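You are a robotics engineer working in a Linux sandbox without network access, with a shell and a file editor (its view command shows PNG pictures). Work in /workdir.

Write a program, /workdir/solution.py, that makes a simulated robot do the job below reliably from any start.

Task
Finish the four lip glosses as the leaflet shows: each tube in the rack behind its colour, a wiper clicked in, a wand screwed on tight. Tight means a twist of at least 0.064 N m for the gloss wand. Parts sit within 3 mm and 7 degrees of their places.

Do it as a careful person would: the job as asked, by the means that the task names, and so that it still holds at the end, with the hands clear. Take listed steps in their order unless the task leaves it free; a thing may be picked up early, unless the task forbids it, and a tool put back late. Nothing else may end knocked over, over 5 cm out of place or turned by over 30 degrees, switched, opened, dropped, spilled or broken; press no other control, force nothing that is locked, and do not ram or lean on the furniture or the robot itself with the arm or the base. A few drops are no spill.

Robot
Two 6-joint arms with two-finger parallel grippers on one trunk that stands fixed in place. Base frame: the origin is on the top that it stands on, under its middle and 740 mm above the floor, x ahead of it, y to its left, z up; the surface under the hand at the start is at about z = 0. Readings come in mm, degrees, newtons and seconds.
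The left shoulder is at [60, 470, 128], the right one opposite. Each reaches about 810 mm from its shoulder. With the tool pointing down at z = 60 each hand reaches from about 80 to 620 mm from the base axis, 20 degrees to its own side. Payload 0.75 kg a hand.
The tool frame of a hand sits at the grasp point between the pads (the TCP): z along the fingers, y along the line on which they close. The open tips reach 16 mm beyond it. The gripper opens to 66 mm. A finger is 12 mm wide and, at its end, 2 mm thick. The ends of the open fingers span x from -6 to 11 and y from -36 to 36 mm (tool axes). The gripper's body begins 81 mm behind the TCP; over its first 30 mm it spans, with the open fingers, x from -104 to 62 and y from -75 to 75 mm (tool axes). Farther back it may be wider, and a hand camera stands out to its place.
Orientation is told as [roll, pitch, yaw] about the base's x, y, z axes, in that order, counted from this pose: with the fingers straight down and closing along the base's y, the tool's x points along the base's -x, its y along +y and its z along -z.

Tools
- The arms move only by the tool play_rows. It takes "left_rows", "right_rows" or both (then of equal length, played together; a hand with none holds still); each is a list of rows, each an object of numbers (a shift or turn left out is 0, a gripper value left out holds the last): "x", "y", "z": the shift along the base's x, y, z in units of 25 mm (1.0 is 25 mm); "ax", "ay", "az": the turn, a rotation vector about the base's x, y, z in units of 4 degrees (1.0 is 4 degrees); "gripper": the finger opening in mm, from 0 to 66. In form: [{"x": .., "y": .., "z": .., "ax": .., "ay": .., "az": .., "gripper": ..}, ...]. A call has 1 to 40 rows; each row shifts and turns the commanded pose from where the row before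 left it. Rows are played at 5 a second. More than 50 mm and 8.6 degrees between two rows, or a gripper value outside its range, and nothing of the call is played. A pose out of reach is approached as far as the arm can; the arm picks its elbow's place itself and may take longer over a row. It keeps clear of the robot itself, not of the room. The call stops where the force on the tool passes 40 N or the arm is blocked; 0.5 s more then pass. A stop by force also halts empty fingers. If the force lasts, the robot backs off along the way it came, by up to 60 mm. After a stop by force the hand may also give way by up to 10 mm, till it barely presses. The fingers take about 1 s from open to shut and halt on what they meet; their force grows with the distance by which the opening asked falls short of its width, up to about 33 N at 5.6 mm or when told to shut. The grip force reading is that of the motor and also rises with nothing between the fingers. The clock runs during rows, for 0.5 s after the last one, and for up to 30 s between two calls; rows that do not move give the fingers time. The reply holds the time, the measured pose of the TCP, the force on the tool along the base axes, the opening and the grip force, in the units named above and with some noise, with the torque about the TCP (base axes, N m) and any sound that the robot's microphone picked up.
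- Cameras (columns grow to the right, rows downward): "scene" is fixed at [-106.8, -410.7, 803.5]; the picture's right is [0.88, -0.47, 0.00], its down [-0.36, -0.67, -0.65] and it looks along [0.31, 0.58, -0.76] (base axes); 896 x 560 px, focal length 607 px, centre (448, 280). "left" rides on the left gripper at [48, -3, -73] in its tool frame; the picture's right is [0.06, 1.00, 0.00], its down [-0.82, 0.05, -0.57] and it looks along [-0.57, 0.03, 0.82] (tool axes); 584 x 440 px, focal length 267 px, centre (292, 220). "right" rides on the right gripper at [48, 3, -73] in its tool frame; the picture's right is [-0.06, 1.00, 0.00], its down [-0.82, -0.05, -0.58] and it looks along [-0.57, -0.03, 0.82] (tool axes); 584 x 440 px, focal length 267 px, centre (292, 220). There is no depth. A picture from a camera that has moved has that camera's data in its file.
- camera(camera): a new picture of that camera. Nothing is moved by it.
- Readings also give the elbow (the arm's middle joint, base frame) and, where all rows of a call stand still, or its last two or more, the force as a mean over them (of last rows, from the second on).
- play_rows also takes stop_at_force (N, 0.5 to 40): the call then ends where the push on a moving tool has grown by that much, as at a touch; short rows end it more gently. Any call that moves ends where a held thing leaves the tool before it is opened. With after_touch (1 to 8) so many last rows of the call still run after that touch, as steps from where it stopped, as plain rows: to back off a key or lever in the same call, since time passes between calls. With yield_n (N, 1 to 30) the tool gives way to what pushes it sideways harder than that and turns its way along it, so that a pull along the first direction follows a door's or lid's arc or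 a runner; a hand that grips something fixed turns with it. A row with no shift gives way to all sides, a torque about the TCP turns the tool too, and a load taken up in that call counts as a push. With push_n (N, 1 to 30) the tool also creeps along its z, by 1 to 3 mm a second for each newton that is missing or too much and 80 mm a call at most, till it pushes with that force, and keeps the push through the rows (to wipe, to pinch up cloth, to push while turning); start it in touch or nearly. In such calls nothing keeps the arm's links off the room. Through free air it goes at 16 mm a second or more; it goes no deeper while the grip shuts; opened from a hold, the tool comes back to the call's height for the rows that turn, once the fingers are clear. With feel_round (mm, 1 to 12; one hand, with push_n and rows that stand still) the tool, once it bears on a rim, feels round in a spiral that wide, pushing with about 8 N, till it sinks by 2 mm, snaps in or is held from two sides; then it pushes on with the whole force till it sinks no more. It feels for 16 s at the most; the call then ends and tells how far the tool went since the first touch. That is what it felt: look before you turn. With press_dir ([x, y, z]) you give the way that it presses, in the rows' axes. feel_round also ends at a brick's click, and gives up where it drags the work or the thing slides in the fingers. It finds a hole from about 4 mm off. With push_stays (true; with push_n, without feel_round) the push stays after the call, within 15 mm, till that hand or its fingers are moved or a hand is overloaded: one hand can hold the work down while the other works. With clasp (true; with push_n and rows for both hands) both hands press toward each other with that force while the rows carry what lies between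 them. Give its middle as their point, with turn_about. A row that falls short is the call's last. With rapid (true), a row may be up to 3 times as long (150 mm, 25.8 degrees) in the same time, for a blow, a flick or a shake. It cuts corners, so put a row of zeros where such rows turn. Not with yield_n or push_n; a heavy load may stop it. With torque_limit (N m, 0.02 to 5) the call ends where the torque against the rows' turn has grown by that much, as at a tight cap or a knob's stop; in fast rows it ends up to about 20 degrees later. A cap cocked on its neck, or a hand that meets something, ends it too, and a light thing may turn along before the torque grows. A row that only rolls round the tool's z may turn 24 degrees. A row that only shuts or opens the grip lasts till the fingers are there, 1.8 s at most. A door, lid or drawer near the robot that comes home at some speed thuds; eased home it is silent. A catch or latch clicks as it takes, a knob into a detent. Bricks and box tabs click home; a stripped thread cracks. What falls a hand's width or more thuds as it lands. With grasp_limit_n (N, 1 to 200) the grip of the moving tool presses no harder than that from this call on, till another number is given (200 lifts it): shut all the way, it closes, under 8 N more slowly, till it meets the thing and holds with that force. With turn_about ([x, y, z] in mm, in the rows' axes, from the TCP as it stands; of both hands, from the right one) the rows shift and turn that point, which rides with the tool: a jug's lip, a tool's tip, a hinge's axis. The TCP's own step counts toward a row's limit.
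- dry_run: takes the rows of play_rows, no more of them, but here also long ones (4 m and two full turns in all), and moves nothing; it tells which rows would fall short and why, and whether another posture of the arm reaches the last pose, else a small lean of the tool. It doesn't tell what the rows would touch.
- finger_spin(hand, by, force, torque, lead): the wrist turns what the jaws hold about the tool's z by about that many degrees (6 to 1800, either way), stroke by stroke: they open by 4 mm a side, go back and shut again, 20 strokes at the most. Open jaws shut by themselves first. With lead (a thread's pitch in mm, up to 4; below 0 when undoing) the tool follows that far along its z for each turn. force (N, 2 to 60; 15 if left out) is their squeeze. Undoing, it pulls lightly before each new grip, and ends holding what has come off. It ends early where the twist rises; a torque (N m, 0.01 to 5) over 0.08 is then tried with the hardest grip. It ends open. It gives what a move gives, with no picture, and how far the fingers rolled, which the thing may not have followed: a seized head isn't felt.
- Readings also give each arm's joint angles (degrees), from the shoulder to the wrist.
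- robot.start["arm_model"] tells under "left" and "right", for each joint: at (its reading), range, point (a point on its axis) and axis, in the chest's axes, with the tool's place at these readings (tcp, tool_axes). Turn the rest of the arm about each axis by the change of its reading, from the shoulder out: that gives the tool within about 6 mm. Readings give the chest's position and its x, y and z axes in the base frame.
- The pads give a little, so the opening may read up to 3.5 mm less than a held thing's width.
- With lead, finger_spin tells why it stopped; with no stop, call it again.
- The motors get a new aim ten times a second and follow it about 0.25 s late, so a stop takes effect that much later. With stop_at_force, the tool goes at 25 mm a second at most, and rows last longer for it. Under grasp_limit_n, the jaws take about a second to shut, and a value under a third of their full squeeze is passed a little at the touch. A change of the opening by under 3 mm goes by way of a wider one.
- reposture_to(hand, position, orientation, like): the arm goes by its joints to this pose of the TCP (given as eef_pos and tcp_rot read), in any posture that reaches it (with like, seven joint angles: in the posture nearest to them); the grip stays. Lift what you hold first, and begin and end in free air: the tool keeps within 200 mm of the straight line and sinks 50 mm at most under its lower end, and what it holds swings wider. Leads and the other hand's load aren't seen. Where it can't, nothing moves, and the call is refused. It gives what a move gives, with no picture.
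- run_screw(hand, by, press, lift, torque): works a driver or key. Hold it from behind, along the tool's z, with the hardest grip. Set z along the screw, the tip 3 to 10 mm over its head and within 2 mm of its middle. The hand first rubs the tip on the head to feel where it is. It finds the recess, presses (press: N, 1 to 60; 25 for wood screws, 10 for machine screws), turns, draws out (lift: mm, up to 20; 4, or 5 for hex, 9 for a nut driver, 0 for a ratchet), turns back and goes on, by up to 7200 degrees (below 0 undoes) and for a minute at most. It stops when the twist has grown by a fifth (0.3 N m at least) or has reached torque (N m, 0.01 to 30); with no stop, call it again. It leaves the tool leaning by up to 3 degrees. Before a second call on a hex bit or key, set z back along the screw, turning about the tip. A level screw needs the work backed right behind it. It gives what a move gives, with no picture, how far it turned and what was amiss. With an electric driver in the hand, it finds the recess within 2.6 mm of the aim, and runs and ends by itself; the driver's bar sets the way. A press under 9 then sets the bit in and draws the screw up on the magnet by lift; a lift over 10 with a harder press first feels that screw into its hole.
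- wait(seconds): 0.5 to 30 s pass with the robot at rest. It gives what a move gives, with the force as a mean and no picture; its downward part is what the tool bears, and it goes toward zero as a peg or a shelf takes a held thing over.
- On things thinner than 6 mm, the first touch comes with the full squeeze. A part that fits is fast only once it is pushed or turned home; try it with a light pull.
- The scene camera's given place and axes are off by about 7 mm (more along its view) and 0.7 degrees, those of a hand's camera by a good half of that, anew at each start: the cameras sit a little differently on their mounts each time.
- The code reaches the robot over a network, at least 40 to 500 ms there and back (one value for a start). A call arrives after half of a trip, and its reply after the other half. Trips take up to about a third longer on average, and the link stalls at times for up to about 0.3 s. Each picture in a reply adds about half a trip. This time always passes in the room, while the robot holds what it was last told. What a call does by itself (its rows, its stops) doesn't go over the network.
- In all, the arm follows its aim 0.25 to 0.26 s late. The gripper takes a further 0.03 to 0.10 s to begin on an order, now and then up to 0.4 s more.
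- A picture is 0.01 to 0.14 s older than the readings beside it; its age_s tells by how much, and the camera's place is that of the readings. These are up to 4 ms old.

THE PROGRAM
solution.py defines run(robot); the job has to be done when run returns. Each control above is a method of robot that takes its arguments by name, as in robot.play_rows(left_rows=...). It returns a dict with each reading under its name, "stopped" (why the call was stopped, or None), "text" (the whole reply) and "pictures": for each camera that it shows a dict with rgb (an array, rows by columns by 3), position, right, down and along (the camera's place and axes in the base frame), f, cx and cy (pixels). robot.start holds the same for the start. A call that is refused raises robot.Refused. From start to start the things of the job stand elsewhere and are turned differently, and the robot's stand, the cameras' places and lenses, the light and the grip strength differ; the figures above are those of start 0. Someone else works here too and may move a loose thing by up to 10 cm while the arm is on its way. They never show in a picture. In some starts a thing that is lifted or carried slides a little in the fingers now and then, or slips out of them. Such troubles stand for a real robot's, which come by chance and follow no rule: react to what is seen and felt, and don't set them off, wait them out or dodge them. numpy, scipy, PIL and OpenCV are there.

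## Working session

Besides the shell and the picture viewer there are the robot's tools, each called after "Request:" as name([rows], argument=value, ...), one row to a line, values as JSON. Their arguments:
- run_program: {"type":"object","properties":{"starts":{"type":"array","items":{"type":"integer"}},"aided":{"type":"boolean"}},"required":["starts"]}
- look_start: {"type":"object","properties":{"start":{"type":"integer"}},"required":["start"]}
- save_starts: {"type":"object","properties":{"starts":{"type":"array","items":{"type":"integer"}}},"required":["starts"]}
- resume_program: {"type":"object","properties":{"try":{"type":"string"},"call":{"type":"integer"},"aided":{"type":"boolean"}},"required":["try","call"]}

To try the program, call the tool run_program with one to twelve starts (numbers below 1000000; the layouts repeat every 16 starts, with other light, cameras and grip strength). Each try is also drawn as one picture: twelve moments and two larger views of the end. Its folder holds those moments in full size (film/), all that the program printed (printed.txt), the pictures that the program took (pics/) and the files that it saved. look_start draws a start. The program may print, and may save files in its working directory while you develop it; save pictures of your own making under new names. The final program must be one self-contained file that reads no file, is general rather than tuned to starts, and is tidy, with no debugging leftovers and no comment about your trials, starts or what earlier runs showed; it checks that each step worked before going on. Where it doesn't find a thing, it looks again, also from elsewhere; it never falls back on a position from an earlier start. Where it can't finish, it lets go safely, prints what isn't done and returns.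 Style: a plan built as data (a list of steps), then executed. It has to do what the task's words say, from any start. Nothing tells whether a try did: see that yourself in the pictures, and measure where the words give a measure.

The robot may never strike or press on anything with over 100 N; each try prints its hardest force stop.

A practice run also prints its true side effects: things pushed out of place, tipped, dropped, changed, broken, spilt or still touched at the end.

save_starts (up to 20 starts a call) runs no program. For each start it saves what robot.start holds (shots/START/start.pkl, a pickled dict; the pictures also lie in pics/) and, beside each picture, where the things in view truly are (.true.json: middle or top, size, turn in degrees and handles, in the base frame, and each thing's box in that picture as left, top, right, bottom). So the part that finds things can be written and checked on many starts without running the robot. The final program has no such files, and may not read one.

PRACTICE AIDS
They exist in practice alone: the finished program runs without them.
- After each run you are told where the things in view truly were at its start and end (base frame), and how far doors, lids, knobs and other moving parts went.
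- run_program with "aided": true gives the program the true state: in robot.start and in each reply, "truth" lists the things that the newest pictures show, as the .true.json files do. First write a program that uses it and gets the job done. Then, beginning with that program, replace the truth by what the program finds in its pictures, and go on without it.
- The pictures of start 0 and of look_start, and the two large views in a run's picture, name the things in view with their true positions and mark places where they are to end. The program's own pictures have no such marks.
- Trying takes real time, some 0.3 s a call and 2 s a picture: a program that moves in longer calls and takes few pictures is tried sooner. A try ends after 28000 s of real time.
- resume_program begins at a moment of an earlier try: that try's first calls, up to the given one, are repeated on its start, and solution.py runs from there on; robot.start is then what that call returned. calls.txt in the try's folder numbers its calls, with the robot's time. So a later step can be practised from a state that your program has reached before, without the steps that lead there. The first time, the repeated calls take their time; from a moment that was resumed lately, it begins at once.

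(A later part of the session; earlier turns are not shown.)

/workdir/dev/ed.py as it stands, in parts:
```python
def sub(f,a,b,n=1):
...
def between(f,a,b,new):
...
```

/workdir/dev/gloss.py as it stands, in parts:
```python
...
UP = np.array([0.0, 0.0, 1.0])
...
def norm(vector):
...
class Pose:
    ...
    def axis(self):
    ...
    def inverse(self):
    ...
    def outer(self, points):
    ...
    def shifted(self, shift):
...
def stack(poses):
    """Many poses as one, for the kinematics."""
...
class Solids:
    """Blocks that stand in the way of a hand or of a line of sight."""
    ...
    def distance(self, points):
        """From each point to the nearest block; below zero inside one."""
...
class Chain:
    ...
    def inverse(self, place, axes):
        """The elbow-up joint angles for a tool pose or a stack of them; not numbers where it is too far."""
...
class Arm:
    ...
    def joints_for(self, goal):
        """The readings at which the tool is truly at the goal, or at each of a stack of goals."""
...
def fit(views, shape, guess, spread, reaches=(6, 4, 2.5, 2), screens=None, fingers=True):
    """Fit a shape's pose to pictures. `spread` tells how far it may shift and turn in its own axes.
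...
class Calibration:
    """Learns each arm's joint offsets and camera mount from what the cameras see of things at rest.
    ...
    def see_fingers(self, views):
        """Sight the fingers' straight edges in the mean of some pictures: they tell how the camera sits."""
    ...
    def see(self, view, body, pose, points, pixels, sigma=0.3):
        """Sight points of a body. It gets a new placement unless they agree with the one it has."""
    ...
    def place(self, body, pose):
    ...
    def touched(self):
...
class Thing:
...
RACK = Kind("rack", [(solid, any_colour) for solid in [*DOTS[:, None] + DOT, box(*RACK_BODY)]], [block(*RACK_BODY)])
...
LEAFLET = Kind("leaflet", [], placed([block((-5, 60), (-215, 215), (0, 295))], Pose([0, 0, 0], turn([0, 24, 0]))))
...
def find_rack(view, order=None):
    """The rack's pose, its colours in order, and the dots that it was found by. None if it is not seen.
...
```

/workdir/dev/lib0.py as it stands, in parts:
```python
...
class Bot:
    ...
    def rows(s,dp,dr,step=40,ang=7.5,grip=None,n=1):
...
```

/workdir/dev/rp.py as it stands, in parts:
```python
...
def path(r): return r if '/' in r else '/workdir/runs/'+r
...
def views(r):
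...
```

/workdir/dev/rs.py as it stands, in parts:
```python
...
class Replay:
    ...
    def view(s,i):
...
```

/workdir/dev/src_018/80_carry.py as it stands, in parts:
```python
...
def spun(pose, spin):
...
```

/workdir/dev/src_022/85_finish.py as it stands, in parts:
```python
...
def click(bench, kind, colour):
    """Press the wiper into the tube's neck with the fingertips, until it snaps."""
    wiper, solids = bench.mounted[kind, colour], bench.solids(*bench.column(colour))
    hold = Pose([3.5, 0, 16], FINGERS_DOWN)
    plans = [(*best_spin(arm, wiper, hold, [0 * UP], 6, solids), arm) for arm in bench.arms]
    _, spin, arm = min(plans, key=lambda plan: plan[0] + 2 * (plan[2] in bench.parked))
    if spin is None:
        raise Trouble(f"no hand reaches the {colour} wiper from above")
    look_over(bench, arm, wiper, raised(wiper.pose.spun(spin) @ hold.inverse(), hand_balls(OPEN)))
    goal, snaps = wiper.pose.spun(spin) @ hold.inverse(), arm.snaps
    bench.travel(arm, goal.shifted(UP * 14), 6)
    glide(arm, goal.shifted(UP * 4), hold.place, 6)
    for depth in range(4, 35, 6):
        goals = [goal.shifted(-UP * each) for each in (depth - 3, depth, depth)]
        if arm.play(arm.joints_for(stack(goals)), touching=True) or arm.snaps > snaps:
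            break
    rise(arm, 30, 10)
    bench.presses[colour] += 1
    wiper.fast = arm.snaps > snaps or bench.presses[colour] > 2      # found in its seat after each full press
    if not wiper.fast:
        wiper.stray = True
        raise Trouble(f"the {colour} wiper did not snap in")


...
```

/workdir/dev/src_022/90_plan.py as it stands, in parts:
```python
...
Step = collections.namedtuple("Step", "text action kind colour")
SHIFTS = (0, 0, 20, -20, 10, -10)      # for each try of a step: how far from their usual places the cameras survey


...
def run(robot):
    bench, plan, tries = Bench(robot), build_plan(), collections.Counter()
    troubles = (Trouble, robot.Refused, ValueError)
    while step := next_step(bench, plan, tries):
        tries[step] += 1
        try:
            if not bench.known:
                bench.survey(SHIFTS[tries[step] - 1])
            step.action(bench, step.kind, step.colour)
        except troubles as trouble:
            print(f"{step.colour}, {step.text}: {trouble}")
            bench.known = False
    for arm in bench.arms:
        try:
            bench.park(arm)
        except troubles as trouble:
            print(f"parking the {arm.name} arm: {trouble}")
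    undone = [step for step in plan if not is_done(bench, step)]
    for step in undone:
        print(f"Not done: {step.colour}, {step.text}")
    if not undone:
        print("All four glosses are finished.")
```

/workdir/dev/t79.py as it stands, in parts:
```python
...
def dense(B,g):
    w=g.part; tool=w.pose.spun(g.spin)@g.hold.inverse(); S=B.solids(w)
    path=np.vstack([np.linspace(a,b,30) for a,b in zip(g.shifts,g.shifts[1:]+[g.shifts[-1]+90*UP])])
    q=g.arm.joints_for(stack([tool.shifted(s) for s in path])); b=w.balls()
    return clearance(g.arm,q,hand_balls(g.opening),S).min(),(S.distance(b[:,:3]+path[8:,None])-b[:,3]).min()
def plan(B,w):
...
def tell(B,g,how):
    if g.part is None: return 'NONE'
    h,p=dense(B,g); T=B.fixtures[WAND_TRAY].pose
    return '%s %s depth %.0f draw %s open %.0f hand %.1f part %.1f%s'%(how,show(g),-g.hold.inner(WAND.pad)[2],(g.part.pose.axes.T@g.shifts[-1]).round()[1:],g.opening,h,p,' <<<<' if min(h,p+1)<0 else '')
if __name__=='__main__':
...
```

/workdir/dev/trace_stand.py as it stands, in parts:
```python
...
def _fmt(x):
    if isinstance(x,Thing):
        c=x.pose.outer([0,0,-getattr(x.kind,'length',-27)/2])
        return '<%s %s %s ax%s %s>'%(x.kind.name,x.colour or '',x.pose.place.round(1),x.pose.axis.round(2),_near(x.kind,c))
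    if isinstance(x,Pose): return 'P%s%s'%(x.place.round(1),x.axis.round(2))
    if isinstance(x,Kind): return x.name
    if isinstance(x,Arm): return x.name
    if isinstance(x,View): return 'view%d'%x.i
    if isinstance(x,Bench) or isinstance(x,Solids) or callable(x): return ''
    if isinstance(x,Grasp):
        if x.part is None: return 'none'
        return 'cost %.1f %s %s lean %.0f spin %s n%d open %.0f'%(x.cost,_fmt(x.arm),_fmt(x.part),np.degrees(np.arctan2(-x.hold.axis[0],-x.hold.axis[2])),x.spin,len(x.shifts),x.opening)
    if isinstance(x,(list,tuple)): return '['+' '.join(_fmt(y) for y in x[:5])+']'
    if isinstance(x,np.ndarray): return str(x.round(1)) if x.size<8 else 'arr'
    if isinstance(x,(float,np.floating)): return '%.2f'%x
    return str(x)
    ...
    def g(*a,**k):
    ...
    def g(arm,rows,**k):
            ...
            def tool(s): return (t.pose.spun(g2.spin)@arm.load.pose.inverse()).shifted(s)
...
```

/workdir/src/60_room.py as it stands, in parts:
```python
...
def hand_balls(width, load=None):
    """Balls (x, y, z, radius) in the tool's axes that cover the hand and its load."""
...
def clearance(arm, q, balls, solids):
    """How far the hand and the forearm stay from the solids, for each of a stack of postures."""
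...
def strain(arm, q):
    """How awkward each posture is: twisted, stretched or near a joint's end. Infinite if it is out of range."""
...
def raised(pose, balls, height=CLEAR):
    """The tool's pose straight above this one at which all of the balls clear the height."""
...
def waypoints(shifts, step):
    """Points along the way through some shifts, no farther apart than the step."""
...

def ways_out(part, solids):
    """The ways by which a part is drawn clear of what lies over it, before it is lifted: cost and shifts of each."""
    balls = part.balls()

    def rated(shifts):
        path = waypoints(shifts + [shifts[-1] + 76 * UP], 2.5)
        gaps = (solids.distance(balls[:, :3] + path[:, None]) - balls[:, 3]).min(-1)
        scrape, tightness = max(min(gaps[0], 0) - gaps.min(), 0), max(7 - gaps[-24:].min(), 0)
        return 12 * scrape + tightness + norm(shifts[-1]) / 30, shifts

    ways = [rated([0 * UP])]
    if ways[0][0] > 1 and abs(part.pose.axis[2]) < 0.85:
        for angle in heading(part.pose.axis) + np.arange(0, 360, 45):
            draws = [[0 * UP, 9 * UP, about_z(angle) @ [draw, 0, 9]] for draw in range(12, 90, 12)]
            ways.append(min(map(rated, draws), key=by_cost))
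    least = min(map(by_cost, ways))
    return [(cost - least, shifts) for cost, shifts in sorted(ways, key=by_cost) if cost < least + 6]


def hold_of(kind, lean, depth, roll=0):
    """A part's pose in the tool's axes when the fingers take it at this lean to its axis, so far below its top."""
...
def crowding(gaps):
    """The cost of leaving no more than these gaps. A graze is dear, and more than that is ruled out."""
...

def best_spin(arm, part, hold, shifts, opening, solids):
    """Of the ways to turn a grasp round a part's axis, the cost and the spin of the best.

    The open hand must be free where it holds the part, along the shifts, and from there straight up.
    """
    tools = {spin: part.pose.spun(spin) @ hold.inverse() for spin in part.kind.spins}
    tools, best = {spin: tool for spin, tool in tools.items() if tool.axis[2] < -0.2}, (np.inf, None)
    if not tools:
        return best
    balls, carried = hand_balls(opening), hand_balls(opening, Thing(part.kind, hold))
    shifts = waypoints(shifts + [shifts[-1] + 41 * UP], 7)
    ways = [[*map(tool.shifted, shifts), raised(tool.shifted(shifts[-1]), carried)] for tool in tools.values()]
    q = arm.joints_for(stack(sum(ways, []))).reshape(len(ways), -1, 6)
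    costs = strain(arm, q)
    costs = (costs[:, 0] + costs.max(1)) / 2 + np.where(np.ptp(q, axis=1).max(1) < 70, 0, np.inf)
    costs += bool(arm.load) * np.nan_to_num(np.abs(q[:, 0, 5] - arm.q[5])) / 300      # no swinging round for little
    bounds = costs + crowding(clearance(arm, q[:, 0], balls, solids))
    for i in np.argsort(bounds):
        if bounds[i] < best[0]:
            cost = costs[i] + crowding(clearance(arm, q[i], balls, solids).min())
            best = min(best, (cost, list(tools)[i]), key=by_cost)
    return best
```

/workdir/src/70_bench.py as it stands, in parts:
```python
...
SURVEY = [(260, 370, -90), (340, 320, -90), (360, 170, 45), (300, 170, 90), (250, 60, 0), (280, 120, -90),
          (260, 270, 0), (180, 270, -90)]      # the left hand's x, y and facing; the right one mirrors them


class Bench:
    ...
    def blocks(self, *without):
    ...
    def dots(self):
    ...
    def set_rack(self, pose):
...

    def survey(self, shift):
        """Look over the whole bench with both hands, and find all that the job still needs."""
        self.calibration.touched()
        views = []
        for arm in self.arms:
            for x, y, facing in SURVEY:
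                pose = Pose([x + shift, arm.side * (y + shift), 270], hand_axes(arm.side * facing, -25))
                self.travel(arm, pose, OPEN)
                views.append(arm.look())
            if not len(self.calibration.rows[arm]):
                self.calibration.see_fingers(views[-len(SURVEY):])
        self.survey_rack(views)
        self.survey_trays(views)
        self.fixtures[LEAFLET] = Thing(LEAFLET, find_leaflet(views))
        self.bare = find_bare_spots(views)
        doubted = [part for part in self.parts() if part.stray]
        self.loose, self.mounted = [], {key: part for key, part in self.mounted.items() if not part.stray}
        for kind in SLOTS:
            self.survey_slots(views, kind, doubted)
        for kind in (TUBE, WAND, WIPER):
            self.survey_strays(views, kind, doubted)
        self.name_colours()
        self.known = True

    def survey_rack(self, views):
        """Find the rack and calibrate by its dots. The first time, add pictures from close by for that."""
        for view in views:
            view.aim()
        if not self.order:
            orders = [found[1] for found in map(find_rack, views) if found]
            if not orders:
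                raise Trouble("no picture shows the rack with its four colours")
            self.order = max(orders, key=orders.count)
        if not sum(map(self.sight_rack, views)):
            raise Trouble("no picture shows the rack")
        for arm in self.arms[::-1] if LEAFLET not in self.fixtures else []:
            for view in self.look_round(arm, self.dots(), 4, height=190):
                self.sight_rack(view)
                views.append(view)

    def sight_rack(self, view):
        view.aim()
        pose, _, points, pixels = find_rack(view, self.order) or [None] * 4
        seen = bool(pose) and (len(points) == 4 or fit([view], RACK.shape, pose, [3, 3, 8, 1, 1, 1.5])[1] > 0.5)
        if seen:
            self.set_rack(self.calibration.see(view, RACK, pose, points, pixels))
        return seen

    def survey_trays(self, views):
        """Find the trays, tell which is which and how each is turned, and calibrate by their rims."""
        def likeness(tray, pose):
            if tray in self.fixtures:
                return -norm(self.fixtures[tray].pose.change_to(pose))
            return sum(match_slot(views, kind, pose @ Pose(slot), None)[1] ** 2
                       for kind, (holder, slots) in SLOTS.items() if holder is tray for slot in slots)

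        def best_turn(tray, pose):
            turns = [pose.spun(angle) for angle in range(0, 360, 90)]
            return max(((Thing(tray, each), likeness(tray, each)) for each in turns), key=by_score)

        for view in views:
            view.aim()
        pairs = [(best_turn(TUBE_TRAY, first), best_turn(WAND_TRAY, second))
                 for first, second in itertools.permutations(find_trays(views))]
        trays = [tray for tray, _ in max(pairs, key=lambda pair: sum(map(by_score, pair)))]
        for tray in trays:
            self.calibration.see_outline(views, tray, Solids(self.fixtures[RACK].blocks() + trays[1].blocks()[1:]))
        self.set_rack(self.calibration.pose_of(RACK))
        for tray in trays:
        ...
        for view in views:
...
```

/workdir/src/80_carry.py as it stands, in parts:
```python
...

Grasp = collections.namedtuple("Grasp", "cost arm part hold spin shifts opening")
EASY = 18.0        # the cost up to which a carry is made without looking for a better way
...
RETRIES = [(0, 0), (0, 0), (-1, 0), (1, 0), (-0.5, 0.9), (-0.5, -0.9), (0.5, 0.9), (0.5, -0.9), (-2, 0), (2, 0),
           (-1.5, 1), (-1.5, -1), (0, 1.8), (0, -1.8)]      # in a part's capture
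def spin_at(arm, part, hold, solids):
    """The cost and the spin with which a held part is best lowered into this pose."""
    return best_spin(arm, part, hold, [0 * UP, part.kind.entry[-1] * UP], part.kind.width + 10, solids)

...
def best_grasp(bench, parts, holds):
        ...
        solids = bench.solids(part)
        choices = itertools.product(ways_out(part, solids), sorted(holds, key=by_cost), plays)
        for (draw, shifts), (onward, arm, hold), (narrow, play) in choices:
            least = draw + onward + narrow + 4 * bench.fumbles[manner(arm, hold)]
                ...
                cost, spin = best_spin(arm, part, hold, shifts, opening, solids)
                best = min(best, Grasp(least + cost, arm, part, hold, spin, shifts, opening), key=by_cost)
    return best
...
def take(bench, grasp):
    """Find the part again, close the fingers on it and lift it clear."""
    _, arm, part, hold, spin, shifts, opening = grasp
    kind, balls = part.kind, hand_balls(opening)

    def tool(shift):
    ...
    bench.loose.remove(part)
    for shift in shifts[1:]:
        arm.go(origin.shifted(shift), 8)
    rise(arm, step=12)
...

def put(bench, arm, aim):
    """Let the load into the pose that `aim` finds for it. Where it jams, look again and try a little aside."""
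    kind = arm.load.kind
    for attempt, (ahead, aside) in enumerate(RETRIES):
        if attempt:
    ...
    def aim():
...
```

```bash
cd /workdir/dev; export OMP_NUM_THREADS=1; python - <<'EOF'
from ed import *
between('70_bench.py','    def survey(self, shift):','        views = []\n        for arm in self.arms:','''    def survey(self, attempt):
        """Look over the whole bench with both hands, and find all that the job still needs.

        Each attempt looks from other places. Half way through them, the calibration is begun anew.
        """
        shift, anew = SHIFTS[attempt], LEAFLET not in self.fixtures or attempt == len(SHIFTS) // 2
        self.calibration = Calibration(self.arms) if anew else self.calibration
        self.calibration.touched()
''')
sub('70_bench.py','''            if not len(self.calibration.rows[arm]):
                self.calibration.see_fingers(views[-len(SURVEY):])
        self.survey_rack(views)
''','''            if anew:
                self.calibration.see_fingers(views[-len(SURVEY):])
        self.survey_rack(views, self.arms[::-1] if anew else [])
''')
sub('70_bench.py','''    def survey_rack(self, views):
        """Find the rack and calibrate by its dots. The first time, add pictures from close by for that."""''','''    def survey_rack(self, views, arms):
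        """Find the rack and calibrate by its dots. These arms add pictures from close by for that."""''')
sub('70_bench.py',"        for arm in self.arms[::-1] if LEAFLET not in self.fixtures else []:\n","        for arm in arms:\n")
between('70_bench.py','    def sight_rack(self, view):','    def survey_trays','''    def sight_rack(self, view):
        """Two dots alone may be a print on the leaflet: they count only where the rack has just been seen."""
        view.aim()
        pose, _, points, pixels = find_rack(view, self.order) or [None] * 4
        seen = bool(pose) and fit([view], RACK.shape, pose, [3, 3, 8, 1, 1, 1.5])[1] > 0.4
        if seen and len(points) == 2:
            seen = RACK in self.calibration.resting and norm(pose.place - self.fixtures[RACK].pose.place) < 70
        if seen:
            self.set_rack(self.calibration.see(view, RACK, pose, points, pixels))
        return seen

''')
sub('70_bench.py','''the right one mirrors them
''','''the right one mirrors them
SHIFTS = (0, 0, 20, -20, 10, -10)      # for each attempt at a step: how far from those places the cameras survey
''')
sub('90_plan.py',"SHIFTS = (0, 0, 20, -20, 10, -10)      # for each try of a step: how far from their usual places the cameras survey\n","")
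sub('90_plan.py',"bench.survey(SHIFTS[tries[step] - 1])","bench.survey(tries[step] - 1)")
# way in
between('60_room.py','def best_spin(',None,'''def brushes(part, tool, balls, shifts):
    """Whether a hand that comes to the part along these shifts runs into it."""
    gaps = (Solids(part.blocks()).distance(tool.outer(balls[:, :3]) + shifts[:, None]) - balls[:, 3]).min(-1)
    return gaps.min() < min(gaps[0], 3) - 1


def best_spin(arm, part, hold, ways, opening, solids):
    """Of the ways to turn a grasp round a part's axis, the cost and the spin of the best.

    The open hand must be free along the shifts of its way in and of its way out, and from their ends straight up.
    """
    tools = {spin: part.pose.spun(spin) @ hold.inverse() for spin in part.kind.spins}
    tools, best = {spin: tool for spin, tool in tools.items() if tool.axis[2] < -0.2}, (np.inf, None)
    if not tools:
        return best
    balls, carried = hand_balls(opening), hand_balls(opening, Thing(part.kind, hold))
    ways = [waypoints(shifts + [shifts[-1] + 41 * UP], 7) for shifts in ways]
    shifts = np.vstack(ways)
    poses = [[*map(tool.shifted, shifts), raised(tool.shifted(shifts[-1]), carried)] for tool in tools.values()]
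    q = arm.joints_for(stack(sum(poses, []))).reshape(len(poses), -1, 6)
    costs = strain(arm, q)
    costs = (costs[:, 0] + costs.max(1)) / 2 + np.where(np.ptp(q, axis=1).max(1) < 70, 0, np.inf)
    costs += bool(arm.load) * np.nan_to_num(np.abs(q[:, 0, 5] - arm.q[5])) / 300      # no swinging round for little
    bounds = costs + crowding(clearance(arm, q[:, 0], balls, solids))
    for i in np.argsort(bounds):
        if bounds[i] < best[0] and not brushes(part, poses[i][0], balls, ways[0]):
            cost = costs[i] + crowding(clearance(arm, q[i], balls, solids).min())
            best = min(best, (cost, list(tools)[i]), key=by_cost)
    return best
''')
between('60_room.py','def ways_out(','    balls = part.balls()','''def ways_to(part, solids):
    """The ways in to a part, and out with it from under what lies over it: the cost and the shifts of each pair."""
''')
sub('60_room.py','''    least = min(map(by_cost, ways))
    return [(cost - least, shifts) for cost, shifts in sorted(ways, key=by_cost) if cost < least + 6]
''','''    least = min(map(by_cost, ways))
    ways = [(cost - least, shifts) for cost, shifts in sorted(ways, key=by_cost) if cost < least + 6]
    return ([(cost, (shifts[:1], shifts)) for cost, shifts in ways if len(shifts) > 1]
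            + [(cost, (shifts,)) for cost, shifts in ways])
''')
sub('80_carry.py','"cost arm part hold spin shifts opening"','"cost arm part hold spin ways opening"')
sub('80_carry.py',"[0 * UP, part.kind.entry[-1] * UP], part","[[0 * UP, part.kind.entry[-1] * UP]], part")
sub('80_carry.py','''product(ways_out(part, solids), sorted(holds, key=by_cost), plays)
        for (draw, shifts),''','''product(ways_to(part, solids), sorted(holds, key=by_cost), plays)
        for (draw, ways),''')
sub('80_carry.py',"best_spin(arm, part, hold, shifts, opening, solids)","best_spin(arm, part, hold, ways, opening, solids)")
sub('80_carry.py',"hold, spin, shifts, opening), key","hold, spin, ways, opening), key")
sub('80_carry.py','''    _, arm, part, hold, spin, shifts, opening = grasp
    kind, balls = part.kind, hand_balls(opening)
''','''    _, arm, part, hold, spin, ways, opening = grasp
    kind, balls, shifts = part.kind, hand_balls(opening), ways[0]
''')
sub('80_carry.py',"    for shift in shifts[1:]:\n","    for shift in ways[-1][1:]:\n")
sub('85_finish.py',"hold, [0 * UP], 6, solids)","hold, [[0 * UP]], 6, solids)")
sub('80_carry.py','''def put(bench, arm, aim):''','''def put(bench, arm, aim, attempts=len(RETRIES)):''')
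sub('80_carry.py',"enumerate(RETRIES):","enumerate(RETRIES[:attempts]):")
sub('80_carry.py',"    put(bench, arm, aim)\n","    put(bench, arm, aim, len(RETRIES) if best[1].place[2] > kind.length + 1 else 1)      # a hole may be missed\n")
# dev
sub('dev/t79.py',"""    path=np.vstack([np.linspace(a,b,30) for a,b in zip(g.shifts,g.shifts[1:]+[g.shifts[-1]+90*UP])])
    q=g.arm.joints_for(stack([tool.shifted(s) for s in path])); b=w.balls()
    return clearance(g.arm,q,hand_balls(g.opening),S).min(),(S.distance(b[:,:3]+path[8:,None])-b[:,3]).min()""","""    pin,path=[np.vstack([np.linspace(a,b,30) for a,b in zip(s,s[1:]+[s[-1]+90*UP])]) for s in (g.ways[0],g.ways[-1])]
    q=g.arm.joints_for(stack([tool.shifted(s) for s in np.vstack([pin,path])])); b=w.balls(); hb=hand_balls(g.opening)
    own=(Solids(w.blocks()).distance(tool.outer(hb[:,:3])+pin[:,None])-hb[:,3]).min()
    return min(own,clearance(g.arm,q,hb,S).min()),(S.distance(b[:,:3]+path[8:,None])-b[:,3]).min()""")
sub('dev/t79.py',"(g.part.pose.axes.T@g.shifts[-1]).round()[1:]","str((g.part.pose.axes.T@g.ways[-1][-1]).round()[1:])+' in%d'%len(g.ways[0])")
for f in ('trace.py','trace_fault.py','trace_stand.py'): sub('dev/'+f,"len(x.shifts),x.opening","10*len(x.ways[0])+len(x.ways[-1]),x.opening")
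EOF
python build.py; grep -n shifts t67.py; (timeout 560 python t79.py 14 1 > /tmp/e0.txt 2>&1 & timeout 560 python t79.py 14 2 > /tmp/e1.txt 2>&1; wait); cat /tmp/e0.txt /tmp/e1.txt | cut -c1-170
```

```text
2025 lines
0 [102. -74.] [118.   2.] direct 11.4 r lean 50 y0.0 depth 19 draw [8. 8.] in1 open 34 hand 4.5 part 0.1 2s
0 [77. -3.] [107.  69.] aside 4.0 r lean -120 y0.0 depth 19 draw [ -0. -12.] in3 open 34 hand 3.8 part 2.7 12s
0 [ 61. -71.] [76.  6.] direct 11.1 r lean 50 y0.0 depth 19 draw [ 0. 60.] in3 open 34 hand 4.5 part 2.7 1s
0 [ 41. -56.] [65. 19.] aside 6.3 r lean 50 y0.0 depth 10 draw [ 0. 72.] in3 open 34 hand 3.9 part 2.7 27s
0 [  6. -84.] [20. -8.] direct 11.0 r lean 50 y0.0 depth 19 draw [ 0. 48.] in1 open 34 hand 4.5 part 2.7 1s
0 [  92. -115.] [109. -39.] direct 11.2 r lean 50 y0.0 depth 19 draw [ 0. 12.] in1 open 34 hand 4.5 part 2.2 2s
0 [  74. -101.] [ 76. -23.] direct 11.4 r lean 50 y0.0 depth 19 draw [ 0. 24.] in1 open 34 hand 4.5 part 2.7 2s
0 [ 63. -52.] [72. 26.] aside 6.6 r lean 50 y0.0 depth 10 draw [ 0. 72.] in3 open 34 hand 4.5 part 2.7 21s
0 [41. -5.] [58. 71.] aside 3.6 r lean -120 y0.0 depth 19 draw [ -0. -12.] in1 open 34 hand 4.6 part 2.7 10s
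0 [ 29. -27.] [54. 47.] aside 9.2 r lean -105 y0.0 depth 48 draw [ -0. -36.] in1 open 15 hand 4.8 part 2.7 25s
0 [  66. -106.] [ 70. -29.] direct 11.3 r lean 50 y0.0 depth 19 draw [-0. 24.] in1 open 34 hand 4.5 part 2.7 2s
0 [ 73. -92.] [ 72. -14.] direct 11.5 r lean 50 y0.0 depth 19 draw [ 0. 36.] in1 open 34 hand 4.5 part 2.7 2s
0 [50. -4.] [60. 73.] aside 3.1 r lean -105 y0.0 depth 19 draw [ -0. -12.] in1 open 34 hand 5.0 part 2.7 9s
0 [ 43. -63.] [70. 10.] direct 13.2 r lean 50 y0.0 depth 19 draw [-0. 60.] in3 open 34 hand 1.9 part 2.7 2s
4 [-97.  35.] [-69. -38.] aside 4.3 r lean 80 y0.0 depth 19 draw [-34.  34.] in1 open 34 hand 3.9 part 2.7 10s
4 [-64.  -5.] [-44. -80.] aside 10.3 r lean -120 y0.0 depth 48 draw [ 34. -34.] in1 open 15 hand 4.6 part 2.7 22s
4 [-16.  57.] [  8. -17.] direct 14.8 r lean 55 y0.0 depth 19 draw [-72.   0.] in1 open 34 hand 4.5 part 2.7 1s
4 [-56.  25.] [-31. -49.] aside 7.3 r lean 65 y0.0 depth 10 draw [-42.  42.] in1 open 34 hand 4.8 part 2.7 22s
4 [ 7. 23.] [ 26. -53.] aside 6.2 r lean 65 y0.0 depth 10 draw [-51.  51.] in1 open 34 hand 4.8 part 2.7 17s
4 [-58.  23.] [-20. -46.] aside 15.0 r lean 65 y0.0 depth 10 draw [-42.  42.] in1 open 29 hand 1.3 part 2.7 30s
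4 [-26.  81.] [-3.  6.] aside 2.6 r lean 90 y0.0 depth 19 draw [0. 0.] in1 open 34 hand 5.1 part 9.4 2s
4 [-85. -26.] [ -62. -100.] aside 5.2 r lean -135 y0.0 depth 19 draw [  0. -24.] in3 open 34 hand 3.6 part 2.7 16s
4 [-46.  42.] [-27. -34.] aside 3.1 r lean 80 y0.0 depth 19 draw [-34.  34.] in1 open 34 hand 5.0 part 2.7 7s
4 [-48.   2.] [-18. -69.] aside 12.8 r lean -135 y0.0 depth 48 draw [  0. -60.] in3 open 15 hand 2.7 part 2.7 29s
4 [-20.  41.] [ -7. -36.] aside 3.1 r lean 80 y0.0 depth 19 draw [ 0. 48.] in1 open 34 hand 5.0 part 2.7 7s
4 [-27.  85.] [10. 16.] aside 2.6 r lean 90 y0.0 depth 19 draw [0. 0.] in1 open 34 hand 5.1 part 19.0 1s
4 [-67.  -9.] [-49. -85.] aside 9.4 r lean -105 y0.0 depth 48 draw [ 34. -34.] in1 open 15 hand 4.8 part 2.7 20s
4 [-60. -49.] [ -15. -112.] aside 5.8 r lean 120 y0.0 depth 19 draw [0. 0.] in1 open 34 hand 4.2 part 9.5 3s
7 [-23. -71.] [-24.   7.] direct 11.3 r lean 50 y0.0 depth 19 draw [ 0. 60.] in1 open 34 hand 4.5 part 2.7 3s
7 [ -93. -102.] [-96. -24.] direct 10.9 r lean 50 y0.0 depth 19 draw [ 0. 24.] in1 open 34 hand 4.5 part 2.7 1s
7 [  24. -115.] [  5. -39.] direct 15.4 r lean 55 y0.0 depth 19 draw [-8.  8.] in1 open 34 hand 3.1 part 2.7 2s
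7 [-24. -19.] [-36.  58.] aside 7.2 r lean 135 y0.0 depth 19 draw [  0. -24.] in3 open 34 hand 1.8 part 2.7 18s
7 [ -71. -112.] [-67. -35.] direct 10.8 r lean 50 y0.0 depth 19 draw [ 0. 12.] in1 open 34 hand 4.5 part 2.7 1s
7 [-43.  -3.] [-36.  74.] aside 3.1 r lean -105 y0.0 depth 19 draw [ 8. -8.] in1 open 34 hand 5.0 part 2.7 9s
7 [ 84. -73.] [69.  4.] aside 6.3 r lean 90 y0.0 depth 10 draw [-42.  42.] in1 open 34 hand 4.9 part 2.7 16s
7 [-94. -69.] [-76.   7.] direct 12.8 r lean 50 y0.0 depth 19 draw [42. 42.] in1 open 34 hand 2.1 part 2.7 2s
7 [  27. -115.] [ 27. -37.] direct 13.0 r lean 55 y0.0 depth 19 draw [-8.  8.] in1 open 34 hand 4.5 part 2.7 2s
7 [ 25. -61.] [21. 17.] direct 13.0 r lean 55 y0.0 depth 19 draw [-0. 72.] in3 open 34 hand 4.5 part 2.7 3s
7 [-82. -58.] [-88.  20.] aside 5.8 r lean 65 y0.0 depth 10 draw [-0. 72.] in3 open 34 hand 4.8 part 2.7 16s
7 [-84. -62.] [-76.  15.] direct 15.3 r lean 50 y0.0 depth 19 draw [-0. 60.] in3 open 29 hand 2.1 part 2.7 2s
7 [-34. -29.] [-37.  49.] aside 8.2 r lean -120 y0.0 depth 30 draw [  0. -36.] in3 open 34 hand 3.4 part 2.7 21s
7 [ 19. -53.] [10. 25.] aside 9.0 r lean -50 y0.0 depth 10 draw [-0. 72.] in3 open 34 hand 3.9 part 2.7 39s
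0 [102. -74.] [118.   2.] direct 11.4 r lean 50 y0.0 depth 19 draw [8. 8.] in1 open 34 hand 4.5 part 0.1 2s
0 [  78. -110.] [ 85. -32.] direct 11.3 r lean 50 y0.0 depth 19 draw [ 0. 12.] in1 open 34 hand 4.5 part 2.7 2s
0 [  41. -103.] [ 61. -27.] direct 11.0 r lean 50 y0.0 depth 19 draw [17. 17.] in1 open 34 hand 4.5 part 2.7 2s
0 [94.  3.] [103.  80.] aside 2.6 r lean -90 y0.0 depth 19 draw [ 8. -8.] in1 open 34 hand 5.1 part 2.7 11s
0 [ 66. -18.] [71. 60.] aside 4.6 r lean -135 y0.0 depth 19 draw [ -0. -24.] in3 open 34 hand 3.6 part 2.7 14s
0 [ 77. -20.] [95. 56.] aside 8.6 r lean -90 y0.0 depth 48 draw [ -0. -36.] in1 open 15 hand 3.3 part 2.7 14s
0 [ 73. -34.] [82. 44.] aside 9.1 r lean -105 y0.0 depth 48 draw [  0. -48.] in1 open 15 hand 4.8 part 2.7 16s
0 [ 66. -21.] [77. 57.] aside 4.8 r lean -135 y0.0 depth 19 draw [  0. -36.] in3 open 34 hand 3.2 part 2.7 17s
0 [ 71. -19.] [74. 59.] aside 4.6 r lean -135 y0.0 depth 19 draw [  0. -24.] in3 open 34 hand 3.6 part 2.7 13s
0 [85. -3.] [112.  70.] aside 3.4 r lean -105 y0.0 depth 19 draw [  0. -12.] in1 open 34 hand 4.5 part 2.7 10s
0 [ 85. -22.] [90. 56.] aside 8.0 r lean -105 y0.0 depth 30 draw [ -0. -36.] in1 open 34 hand 3.4 part 2.7 11s
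0 [ 21. -58.] [54. 13.] aside 7.0 r lean 50 y0.0 depth 10 draw [ 0. 72.] in3 open 34 hand 2.9 part 2.7 26s
0 [42. -8.] [46. 70.] aside 3.1 r lean -105 y0.0 depth 19 draw [ -0. -12.] in1 open 34 hand 5.0 part 2.7 7s
0 [ 24. -85.] [ 52. -12.] direct 10.9 r lean 50 y0.0 depth 19 draw [ 0. 36.] in1 open 34 hand 4.5 part 2.7 1s
4 [-97.  35.] [-69. -38.] aside 4.3 r lean 80 y0.0 depth 19 draw [-34.  34.] in1 open 34 hand 3.9 part 2.7 10s
4 [-22.   7.] [-10. -70.] aside 11.2 r lean -135 y0.0 depth 48 draw [ -0. -60.] in3 open 15 hand 3.6 part 2.7 30s
4 [-116.   70.] [-81.   0.] aside 3.0 r lean 90 y0.0 depth 19 draw [-12.   0.] in1 open 34 hand 5.1 part 2.7 11s
4 [-45.  23.] [-18. -50.] aside 7.4 r lean 65 y0.0 depth 10 draw [-42.  42.] in1 open 34 hand 3.7 part 2.7 24s
4 [-3. 20.] [ 30. -51.] aside 16.2 r lean 65 y0.0 depth 10 draw [-42.  42.] in1 open 29 hand 0.2 part 2.7 29s
4 [-74.  -9.] [-43. -80.] aside 10.6 r lean -120 y0.0 depth 48 draw [ 34. -34.] in1 open 15 hand 4.6 part 2.7 15s
4 [3. 8.] [ 21. -67.] aside 12.7 r lean -135 y0.0 depth 48 draw [ -0. -60.] in3 open 15 hand 2.8 part 2.7 29s
4 [-41.   4.] [ -7. -66.] aside 13.9 r lean -120 y0.0 depth 60 draw [ 42. -42.] in3 open 15 hand 2.2 part 2.7 27s
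4 [-9. 75.] [20.  3.] aside 2.6 r lean 90 y0.0 depth 19 draw [-12.  -0.] in1 open 34 hand 5.1 part 2.7 11s
4 [-74.  75.] [-34.   8.] aside 2.7 r lean 90 y0.0 depth 19 draw [0. 0.] in1 open 34 hand 5.1 part 10.6 2s
4 [-6. 29.] [  6. -48.] direct 14.5 r lean 55 y0.0 depth 19 draw [-51.  51.] in1 open 34 hand 3.0 part 2.7 2s
4 [-92. -19.] [-70. -94.] aside 9.1 r lean 135 y0.0 depth 30 draw [  0. -36.] in3 open 34 hand 3.9 part 2.7 18s
4 [-91. -15.] [-75. -91.] aside 9.0 r lean 135 y0.0 depth 30 draw [  0. -36.] in3 open 34 hand 3.9 part 2.7 18s
4 [-29. -35.] [   5. -105.] aside 6.3 r lean -135 y0.0 depth 19 draw [  0. -12.] in3 open 34 hand 3.6 part 2.7 23s
7 [-23. -71.] [-24.   7.] direct 11.3 r lean 50 y0.0 depth 19 draw [ 0. 60.] in1 open 34 hand 4.5 part 2.7 3s
7 [ 51. -74.] [70.  2.] direct 12.2 r lean 50 y0.0 depth 19 draw [ 0. 48.] in1 open 34 hand 4.5 part 2.7 2s
7 [   2. -115.] [ -3. -37.] direct 11.9 r lean 50 y0.0 depth 19 draw [-8.  8.] in1 open 34 hand 4.5 part 2.7 2s
7 [ -53. -117.] [-52. -39.] direct 10.9 r lean 50 y0.0 depth 19 draw [-8.  8.] in1 open 34 hand 4.5 part 2.7 2s
7 [-11. -20.] [ 2. 57.] aside 8.1 r lean 120 y0.0 depth 30 draw [  0. -36.] in3 open 34 hand 4.2 part 2.7 23s
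7 [ -0. -17.] [13. 60.] aside 4.7 r lean 135 y0.0 depth 19 draw [ -0. -24.] in3 open 34 hand 3.7 part 2.7 15s
7 [ -51. -103.] [-52. -25.] direct 11.0 r lean 50 y0.0 depth 19 draw [-0. 24.] in1 open 34 hand 4.5 part 2.7 2s
7 [-62.  -0.] [-57.  77.] aside 3.1 r lean -105 y0.0 depth 19 draw [ 8. -8.] in1 open 34 hand 5.0 part 2.7 10s
7 [ 63. -51.] [43. 25.] aside 14.9 r lean 120 y0.0 depth 60 draw [  0. -60.] in3 open 15 hand 2.7 part 2.7 29s
7 [ 35. -26.] [43. 52.] aside 7.8 r lean -120 y0.0 depth 30 draw [  0. -36.] in3 open 34 hand 3.7 part 2.7 16s
7 [ 17. -47.] [23. 30.] aside 9.3 r lean 50 y0.0 depth 10 draw [-0. 84.] in3 open 34 hand 2.4 part 2.7 27s
7 [ 47. -75.] [36.  3.] aside 4.7 r lean 80 y0.0 depth 19 draw [-42.  42.] in1 open 34 hand 4.6 part 2.7 12s
7 [ 16. -80.] [22. -2.] direct 11.8 r lean 50 y0.0 depth 19 draw [ 0. 48.] in1 open 34 hand 4.5 part 2.7 2s
7 [-80. -77.] [-68.  -0.] direct 10.8 r lean 50 y0.0 depth 19 draw [-0. 48.] in1 open 34 hand 4.5 part 2.7 2s
```

```bash
cd /workdir; ls; ls dev | head -100; wc -l src/*; cat dev/rs.py
```

```text
dev
pics
runs
shots
solution.py
src
start0
__pycache__
a.py
bn.py
build.py
cases.py
crop.py
cut.py
e1.py
e2.py
e3.py
e4.py
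e5.py
e6.py
ed.py
ev.py
geo.py
gloss.py
gloss018.py
gloss025.py
kin.py
lay.py
lib0.py
lint.py
mp.py
rack0.py
rec.py
rp.py
rs.py
sheet.py
solution_022_final.py
src_018
src_022
sv.py
t1.py
t10.py
t11.py
t12.py
t13.py
t14.py
t15.py
t16.py
t17.py
t18.py
t2.py
t20.py
t21.py
t22.py
t23.py
t3.py
t30.py
t31.py
t32.py
t33.py
t34.py
t35.py
t36.py
t37.py
t38.py
t39.py
t4.py
t40.py
t41.py
t42.py
t43.py
t44.py
t45.py
t46.py
t47.py
t5.py
t50.py
t51.py
t52.py
t53.py
t54.py
t55.py
t56.py
t57.py
t58.py
t59.py
t6.py
t60.py
t61.py
t62.py
t63.py
t64.py
t65.py
t66.py
t67.py
t68.py
t69.py
t7.py
t70.py
t71.py
t72.py
t73.py
t74.py
t75.py
t76.py
t77.py
t78.py
  167 src/10_base.py
  223 src/20_arm.py
  180 src/30_view.py
  122 src/40_calibration.py
   99 src/45_things.py
  245 src/50_find.py
  192 src/60_room.py
  290 src/70_bench.py
  329 src/80_carry.py
  107 src/85_finish.py
   50 src/90_plan.py
 2004 total
"""replay of a first survey"""
from rp import *
import time
def cams(D,a=0,b=10**9): return [i for i,(n,k,d) in enumerate(D['log']) if n=='camera' and a<=i<b]
class Replay:
    def __init__(s,r,D=None):
        s.D=D or load(r); s.F=Fake(s.D); s.B=Bench(s.F); s.A={a.name:a for a in s.B.arms}; s.pos=0; s.V={}
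    def view(s,i):
        for name,k,d in s.D['log'][s.pos:i]:
            if name!='camera' and 'left_eef_pos' in d:
                for a in s.B.arms: a.read(d)
        s.pos=i; name,k,d=s.D['log'][i]; s.F.next=decode(d); v=s.A[k['camera']].look(); v.i=i; v.truth=d.get('truth',[]); s.V[i]=v; return v
    def first(s,start=0,close=True,say=False):
        B=s.B; C=cams(s.D,start); B.calibration.touched(); views=[]
        for arm in B.arms:
            views+=[s.view(C.pop(0)) for _ in range(8)]
            if not len(B.calibration.rows[arm]): B.calibration.see_fingers(views[-8:])
        B.look_round=lambda arm,p,n,height=0:[s.view(C.pop(0)) for _ in range(n)]
        B.survey_rack(views); s.views=views; s.C=C
        return views
def truth(views,name):
    return [t for v in views for t in v.truth if name in t['name']][0]
```

```bash
cd /workdir/dev; cat ev.py; cat build.py; cat lint.py; ls -la /tmp/new.txt /tmp/cases | head -20
```

```text
"""python ev.py module part/of [kinds]: examine on the recorded cases"""
import sys,glob,pickle,time,importlib,copy
import numpy as np
G=importlib.import_module(sys.argv[1]); globals().update({k:v for k,v in vars(G).items() if k[0]!='_'})
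np.set_printoptions(precision=2,suppress=True,linewidth=190)
KINDS={k.name:k for k in (TUBE,WIPER,WAND,RACK,TUBE_TRAY,WAND_TRAY,LEAFLET)}
class F: pass
def setup(s,c):
    f=F(); f.start=s; B=Bench(f); B.order=list(COLOURS); kind=KINDS[c['kind']]; V=[]
    for name,err,q,width,focal,middle,rgb,truth in c['views']:
        a=B.arms[name=='right']; a.errors=err; v=View.__new__(View); v.arm,v.q,v.width,v.focal,v.middle,v.rgb,v.errors,v.truth=a,q,width,focal,middle,rgb.astype('f4'),None,truth; v.aim(); V.append(v)
    T={t['name']+str(np.round(np.array(t['centre'])/3)):t for v in V for t in v.truth}; offs=[]
    for name,col,stray,p,ax in c['things']:
        t=Thing(KINDS[name],Pose(p,ax),col); t.stray=stray
        if t.kind not in SLOTS:
            B.fixtures[t.kind]=t
            for n in T:
                if name in n and name!='leaflet' and norm(np.array(T[n]['centre'][:2])-p[:2])<25: offs.append((norm(p-c['point']),np.r_[p[:2]-T[n]['centre'][:2],0]))
        elif t.kind is kind and stray: pass
        elif col and norm(B.fixtures[RACK].pose.inner(p)[:2]-POCKETS[:,:2]).min()<3: B.mounted[t.kind,col]=t
        else: B.loose.append(t)
    off=min(offs,key=by_cost)[1] if offs else np.zeros(3)
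    true=[(norm(np.array(t['centre'])+off-c['point']),np.array(t['centre'])+off,t.get('tilt',0)) for n,t in T.items() if c['kind'] in n and 'tray' not in n]
    true=[t for t in true if t[0]<60 and all(norm(p.pose.outer([0,0,-p.kind.length/2])-t[1])>9 for p in B.parts() if p.kind is kind)]
    return B,V,kind,min(true,key=by_cost) if true else None
def cases():
    for f in sorted(glob.glob('/tmp/cases/*.pkl')):
        s,C=pickle.load(open(f,'rb'))
        for c in C:
            if c['views']: yield s,c
if __name__=='__main__':
    k,n=map(int,sys.argv[2].split('/')); kinds=sys.argv[3] if len(sys.argv)>3 else 'tube wiper wand'
    for j,(s,c) in enumerate(cases()):
        if j%n!=k or c['kind'] not in kinds and c['run'][-3:]+':%d'%c['at'] not in kinds: continue
        B,V,kind,true=setup(s,c); Q=[V]; B.look_round=lambda *a,**k:Q.pop() if Q else []
        got=[]; lacks=B.lacks
        ms=B.match_stray; sc=[]
        def spy(views,kd,*a,**k):
            r=ms(views,kd,*a,**k); sc.append('%s%.2f'%('' if kd is kind else 'rival ',r[1])); return r
        B.match_stray=spy; before=len(B.loose); t0=time.time(); B.examine(kind,c['point']); p=B.loose[-1] if len(B.loose)>before else None
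        if p and true:
            e=p.pose.outer([0,0,-kind.length/2])-true[1]; tl=angle_between(p.pose.axis,UP); res='%s err %s tilt %.0f/%d'%('ok ' if norm(e)<7 and abs(tl-true[2])<12 else 'BAD',e.round(1),tl,true[2])
        else: res='FALSE' if p else 'MISS tilt %d at %.0f'%(true[2],true[0]) if true else 'none'
        print('%3d %s:%d %s %s %s %.0fs'%(j,c['run'][-3:],c['at'],c['kind'],res,sc,time.time()-t0),flush=True)
import glob,sys
def source():
    return '\n\n'.join(open(f).read() for f in sorted(glob.glob('/workdir/src/*.py')))
if __name__=='__main__':
    s=source(); open('/workdir/dev/gloss.py','w').write(s)
    if len(sys.argv)>1:
        t='' if sys.argv[1]=='final' else '\n\n'+open('/workdir/dev/rec.py').read()+'\n\n'+open(sys.argv[1]).read()
        open('/workdir/solution.py','w').write(s+t)
    compile(s,'gloss','exec'); print(len(s.split('\n')),'lines')
import ast,collections,re,builtins,symtable
s=open('gloss.py').read(); t=ast.parse(s)
use=collections.Counter(); defs=set()
for n in ast.walk(t):
    if isinstance(n,ast.Name): (defs.add(n.id) if isinstance(n.ctx,ast.Store) else use.update([n.id]))
    elif isinstance(n,ast.Attribute): (defs.add(n.attr) if isinstance(n.ctx,ast.Store) else use.update([n.attr]))
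    elif isinstance(n,(ast.FunctionDef,ast.ClassDef)): defs.add(n.name)
    elif isinstance(n,ast.keyword) and n.arg: pass
    elif isinstance(n,ast.alias): defs.add((n.asname or n.name).split('.')[0])
    elif isinstance(n,ast.arg): defs.add(n.arg)
print('unused',sorted(d for d in defs if not use[d] and not d.startswith('_')))
import gloss
def walk(tb):
    for y in tb.get_symbols():
        if y.is_global() and y.is_referenced() and not hasattr(gloss,y.get_name()) and not hasattr(builtins,y.get_name()): print('undefined',tb.get_name(),y.get_name())
    for c in tb.get_children(): walk(c)
walk(symtable.symtable(s,'g','exec'))
for f in ast.walk(t):
    if isinstance(f,ast.FunctionDef):
        loads={n.id for n in ast.walk(f) if isinstance(n,ast.Name) and isinstance(n.ctx,ast.Load)}
        st={n.id for n in ast.walk(f) if isinstance(n,ast.Name) and isinstance(n.ctx,ast.Store)}|{a.arg for a in f.args.args}
        if st-loads-{'_','self'}: print('local unused',f.name,st-loads-{'_','self'})
print('long',[i+1 for i,l in enumerate(s.split('\n')) if len(l)>120])
-rw-r--r-- 1 agent agent 10041 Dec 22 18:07 /tmp/new.txt

/tmp/cases:
total 346956
drwxr-xr-x 2 agent agent     4096 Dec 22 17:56 .
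drwxrwxrwt 7 root  root      4096 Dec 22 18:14 ..
-rw-r--r-- 1 agent agent  2328199 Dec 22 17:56 020_start66.pkl
-rw-r--r-- 1 agent agent  4648964 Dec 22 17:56 020_start67.pkl
-rw-r--r-- 1 agent agent  2329432 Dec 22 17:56 020_start77.pkl
-rw-r--r-- 1 agent agent  4650400 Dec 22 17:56 024_start100.pkl
-rw-r--r-- 1 agent agent 16256277 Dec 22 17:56 024_start116.pkl
-rw-r--r-- 1 agent agent 20901936 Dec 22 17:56 025_start108.pkl
-rw-r--r-- 1 agent agent 62671781 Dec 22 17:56 025_start109.pkl
-rw-r--r-- 1 agent agent 30184461 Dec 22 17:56 025_start110.pkl
-rw-r--r-- 1 agent agent 18575035 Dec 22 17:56 025_start111.pkl
-rw-r--r-- 1 agent agent  9289384 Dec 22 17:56 025_start112.pkl
-rw-r--r-- 1 agent agent 41781232 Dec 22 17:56 025_start113.pkl
-rw-r--r-- 1 agent agent 27862775 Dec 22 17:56 025_start114.pkl
-rw-r--r-- 1 agent agent 23225757 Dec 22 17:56 025_start117.pkl
-rw-r--r-- 1 agent agent 37134924 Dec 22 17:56 025_start119.pkl
```

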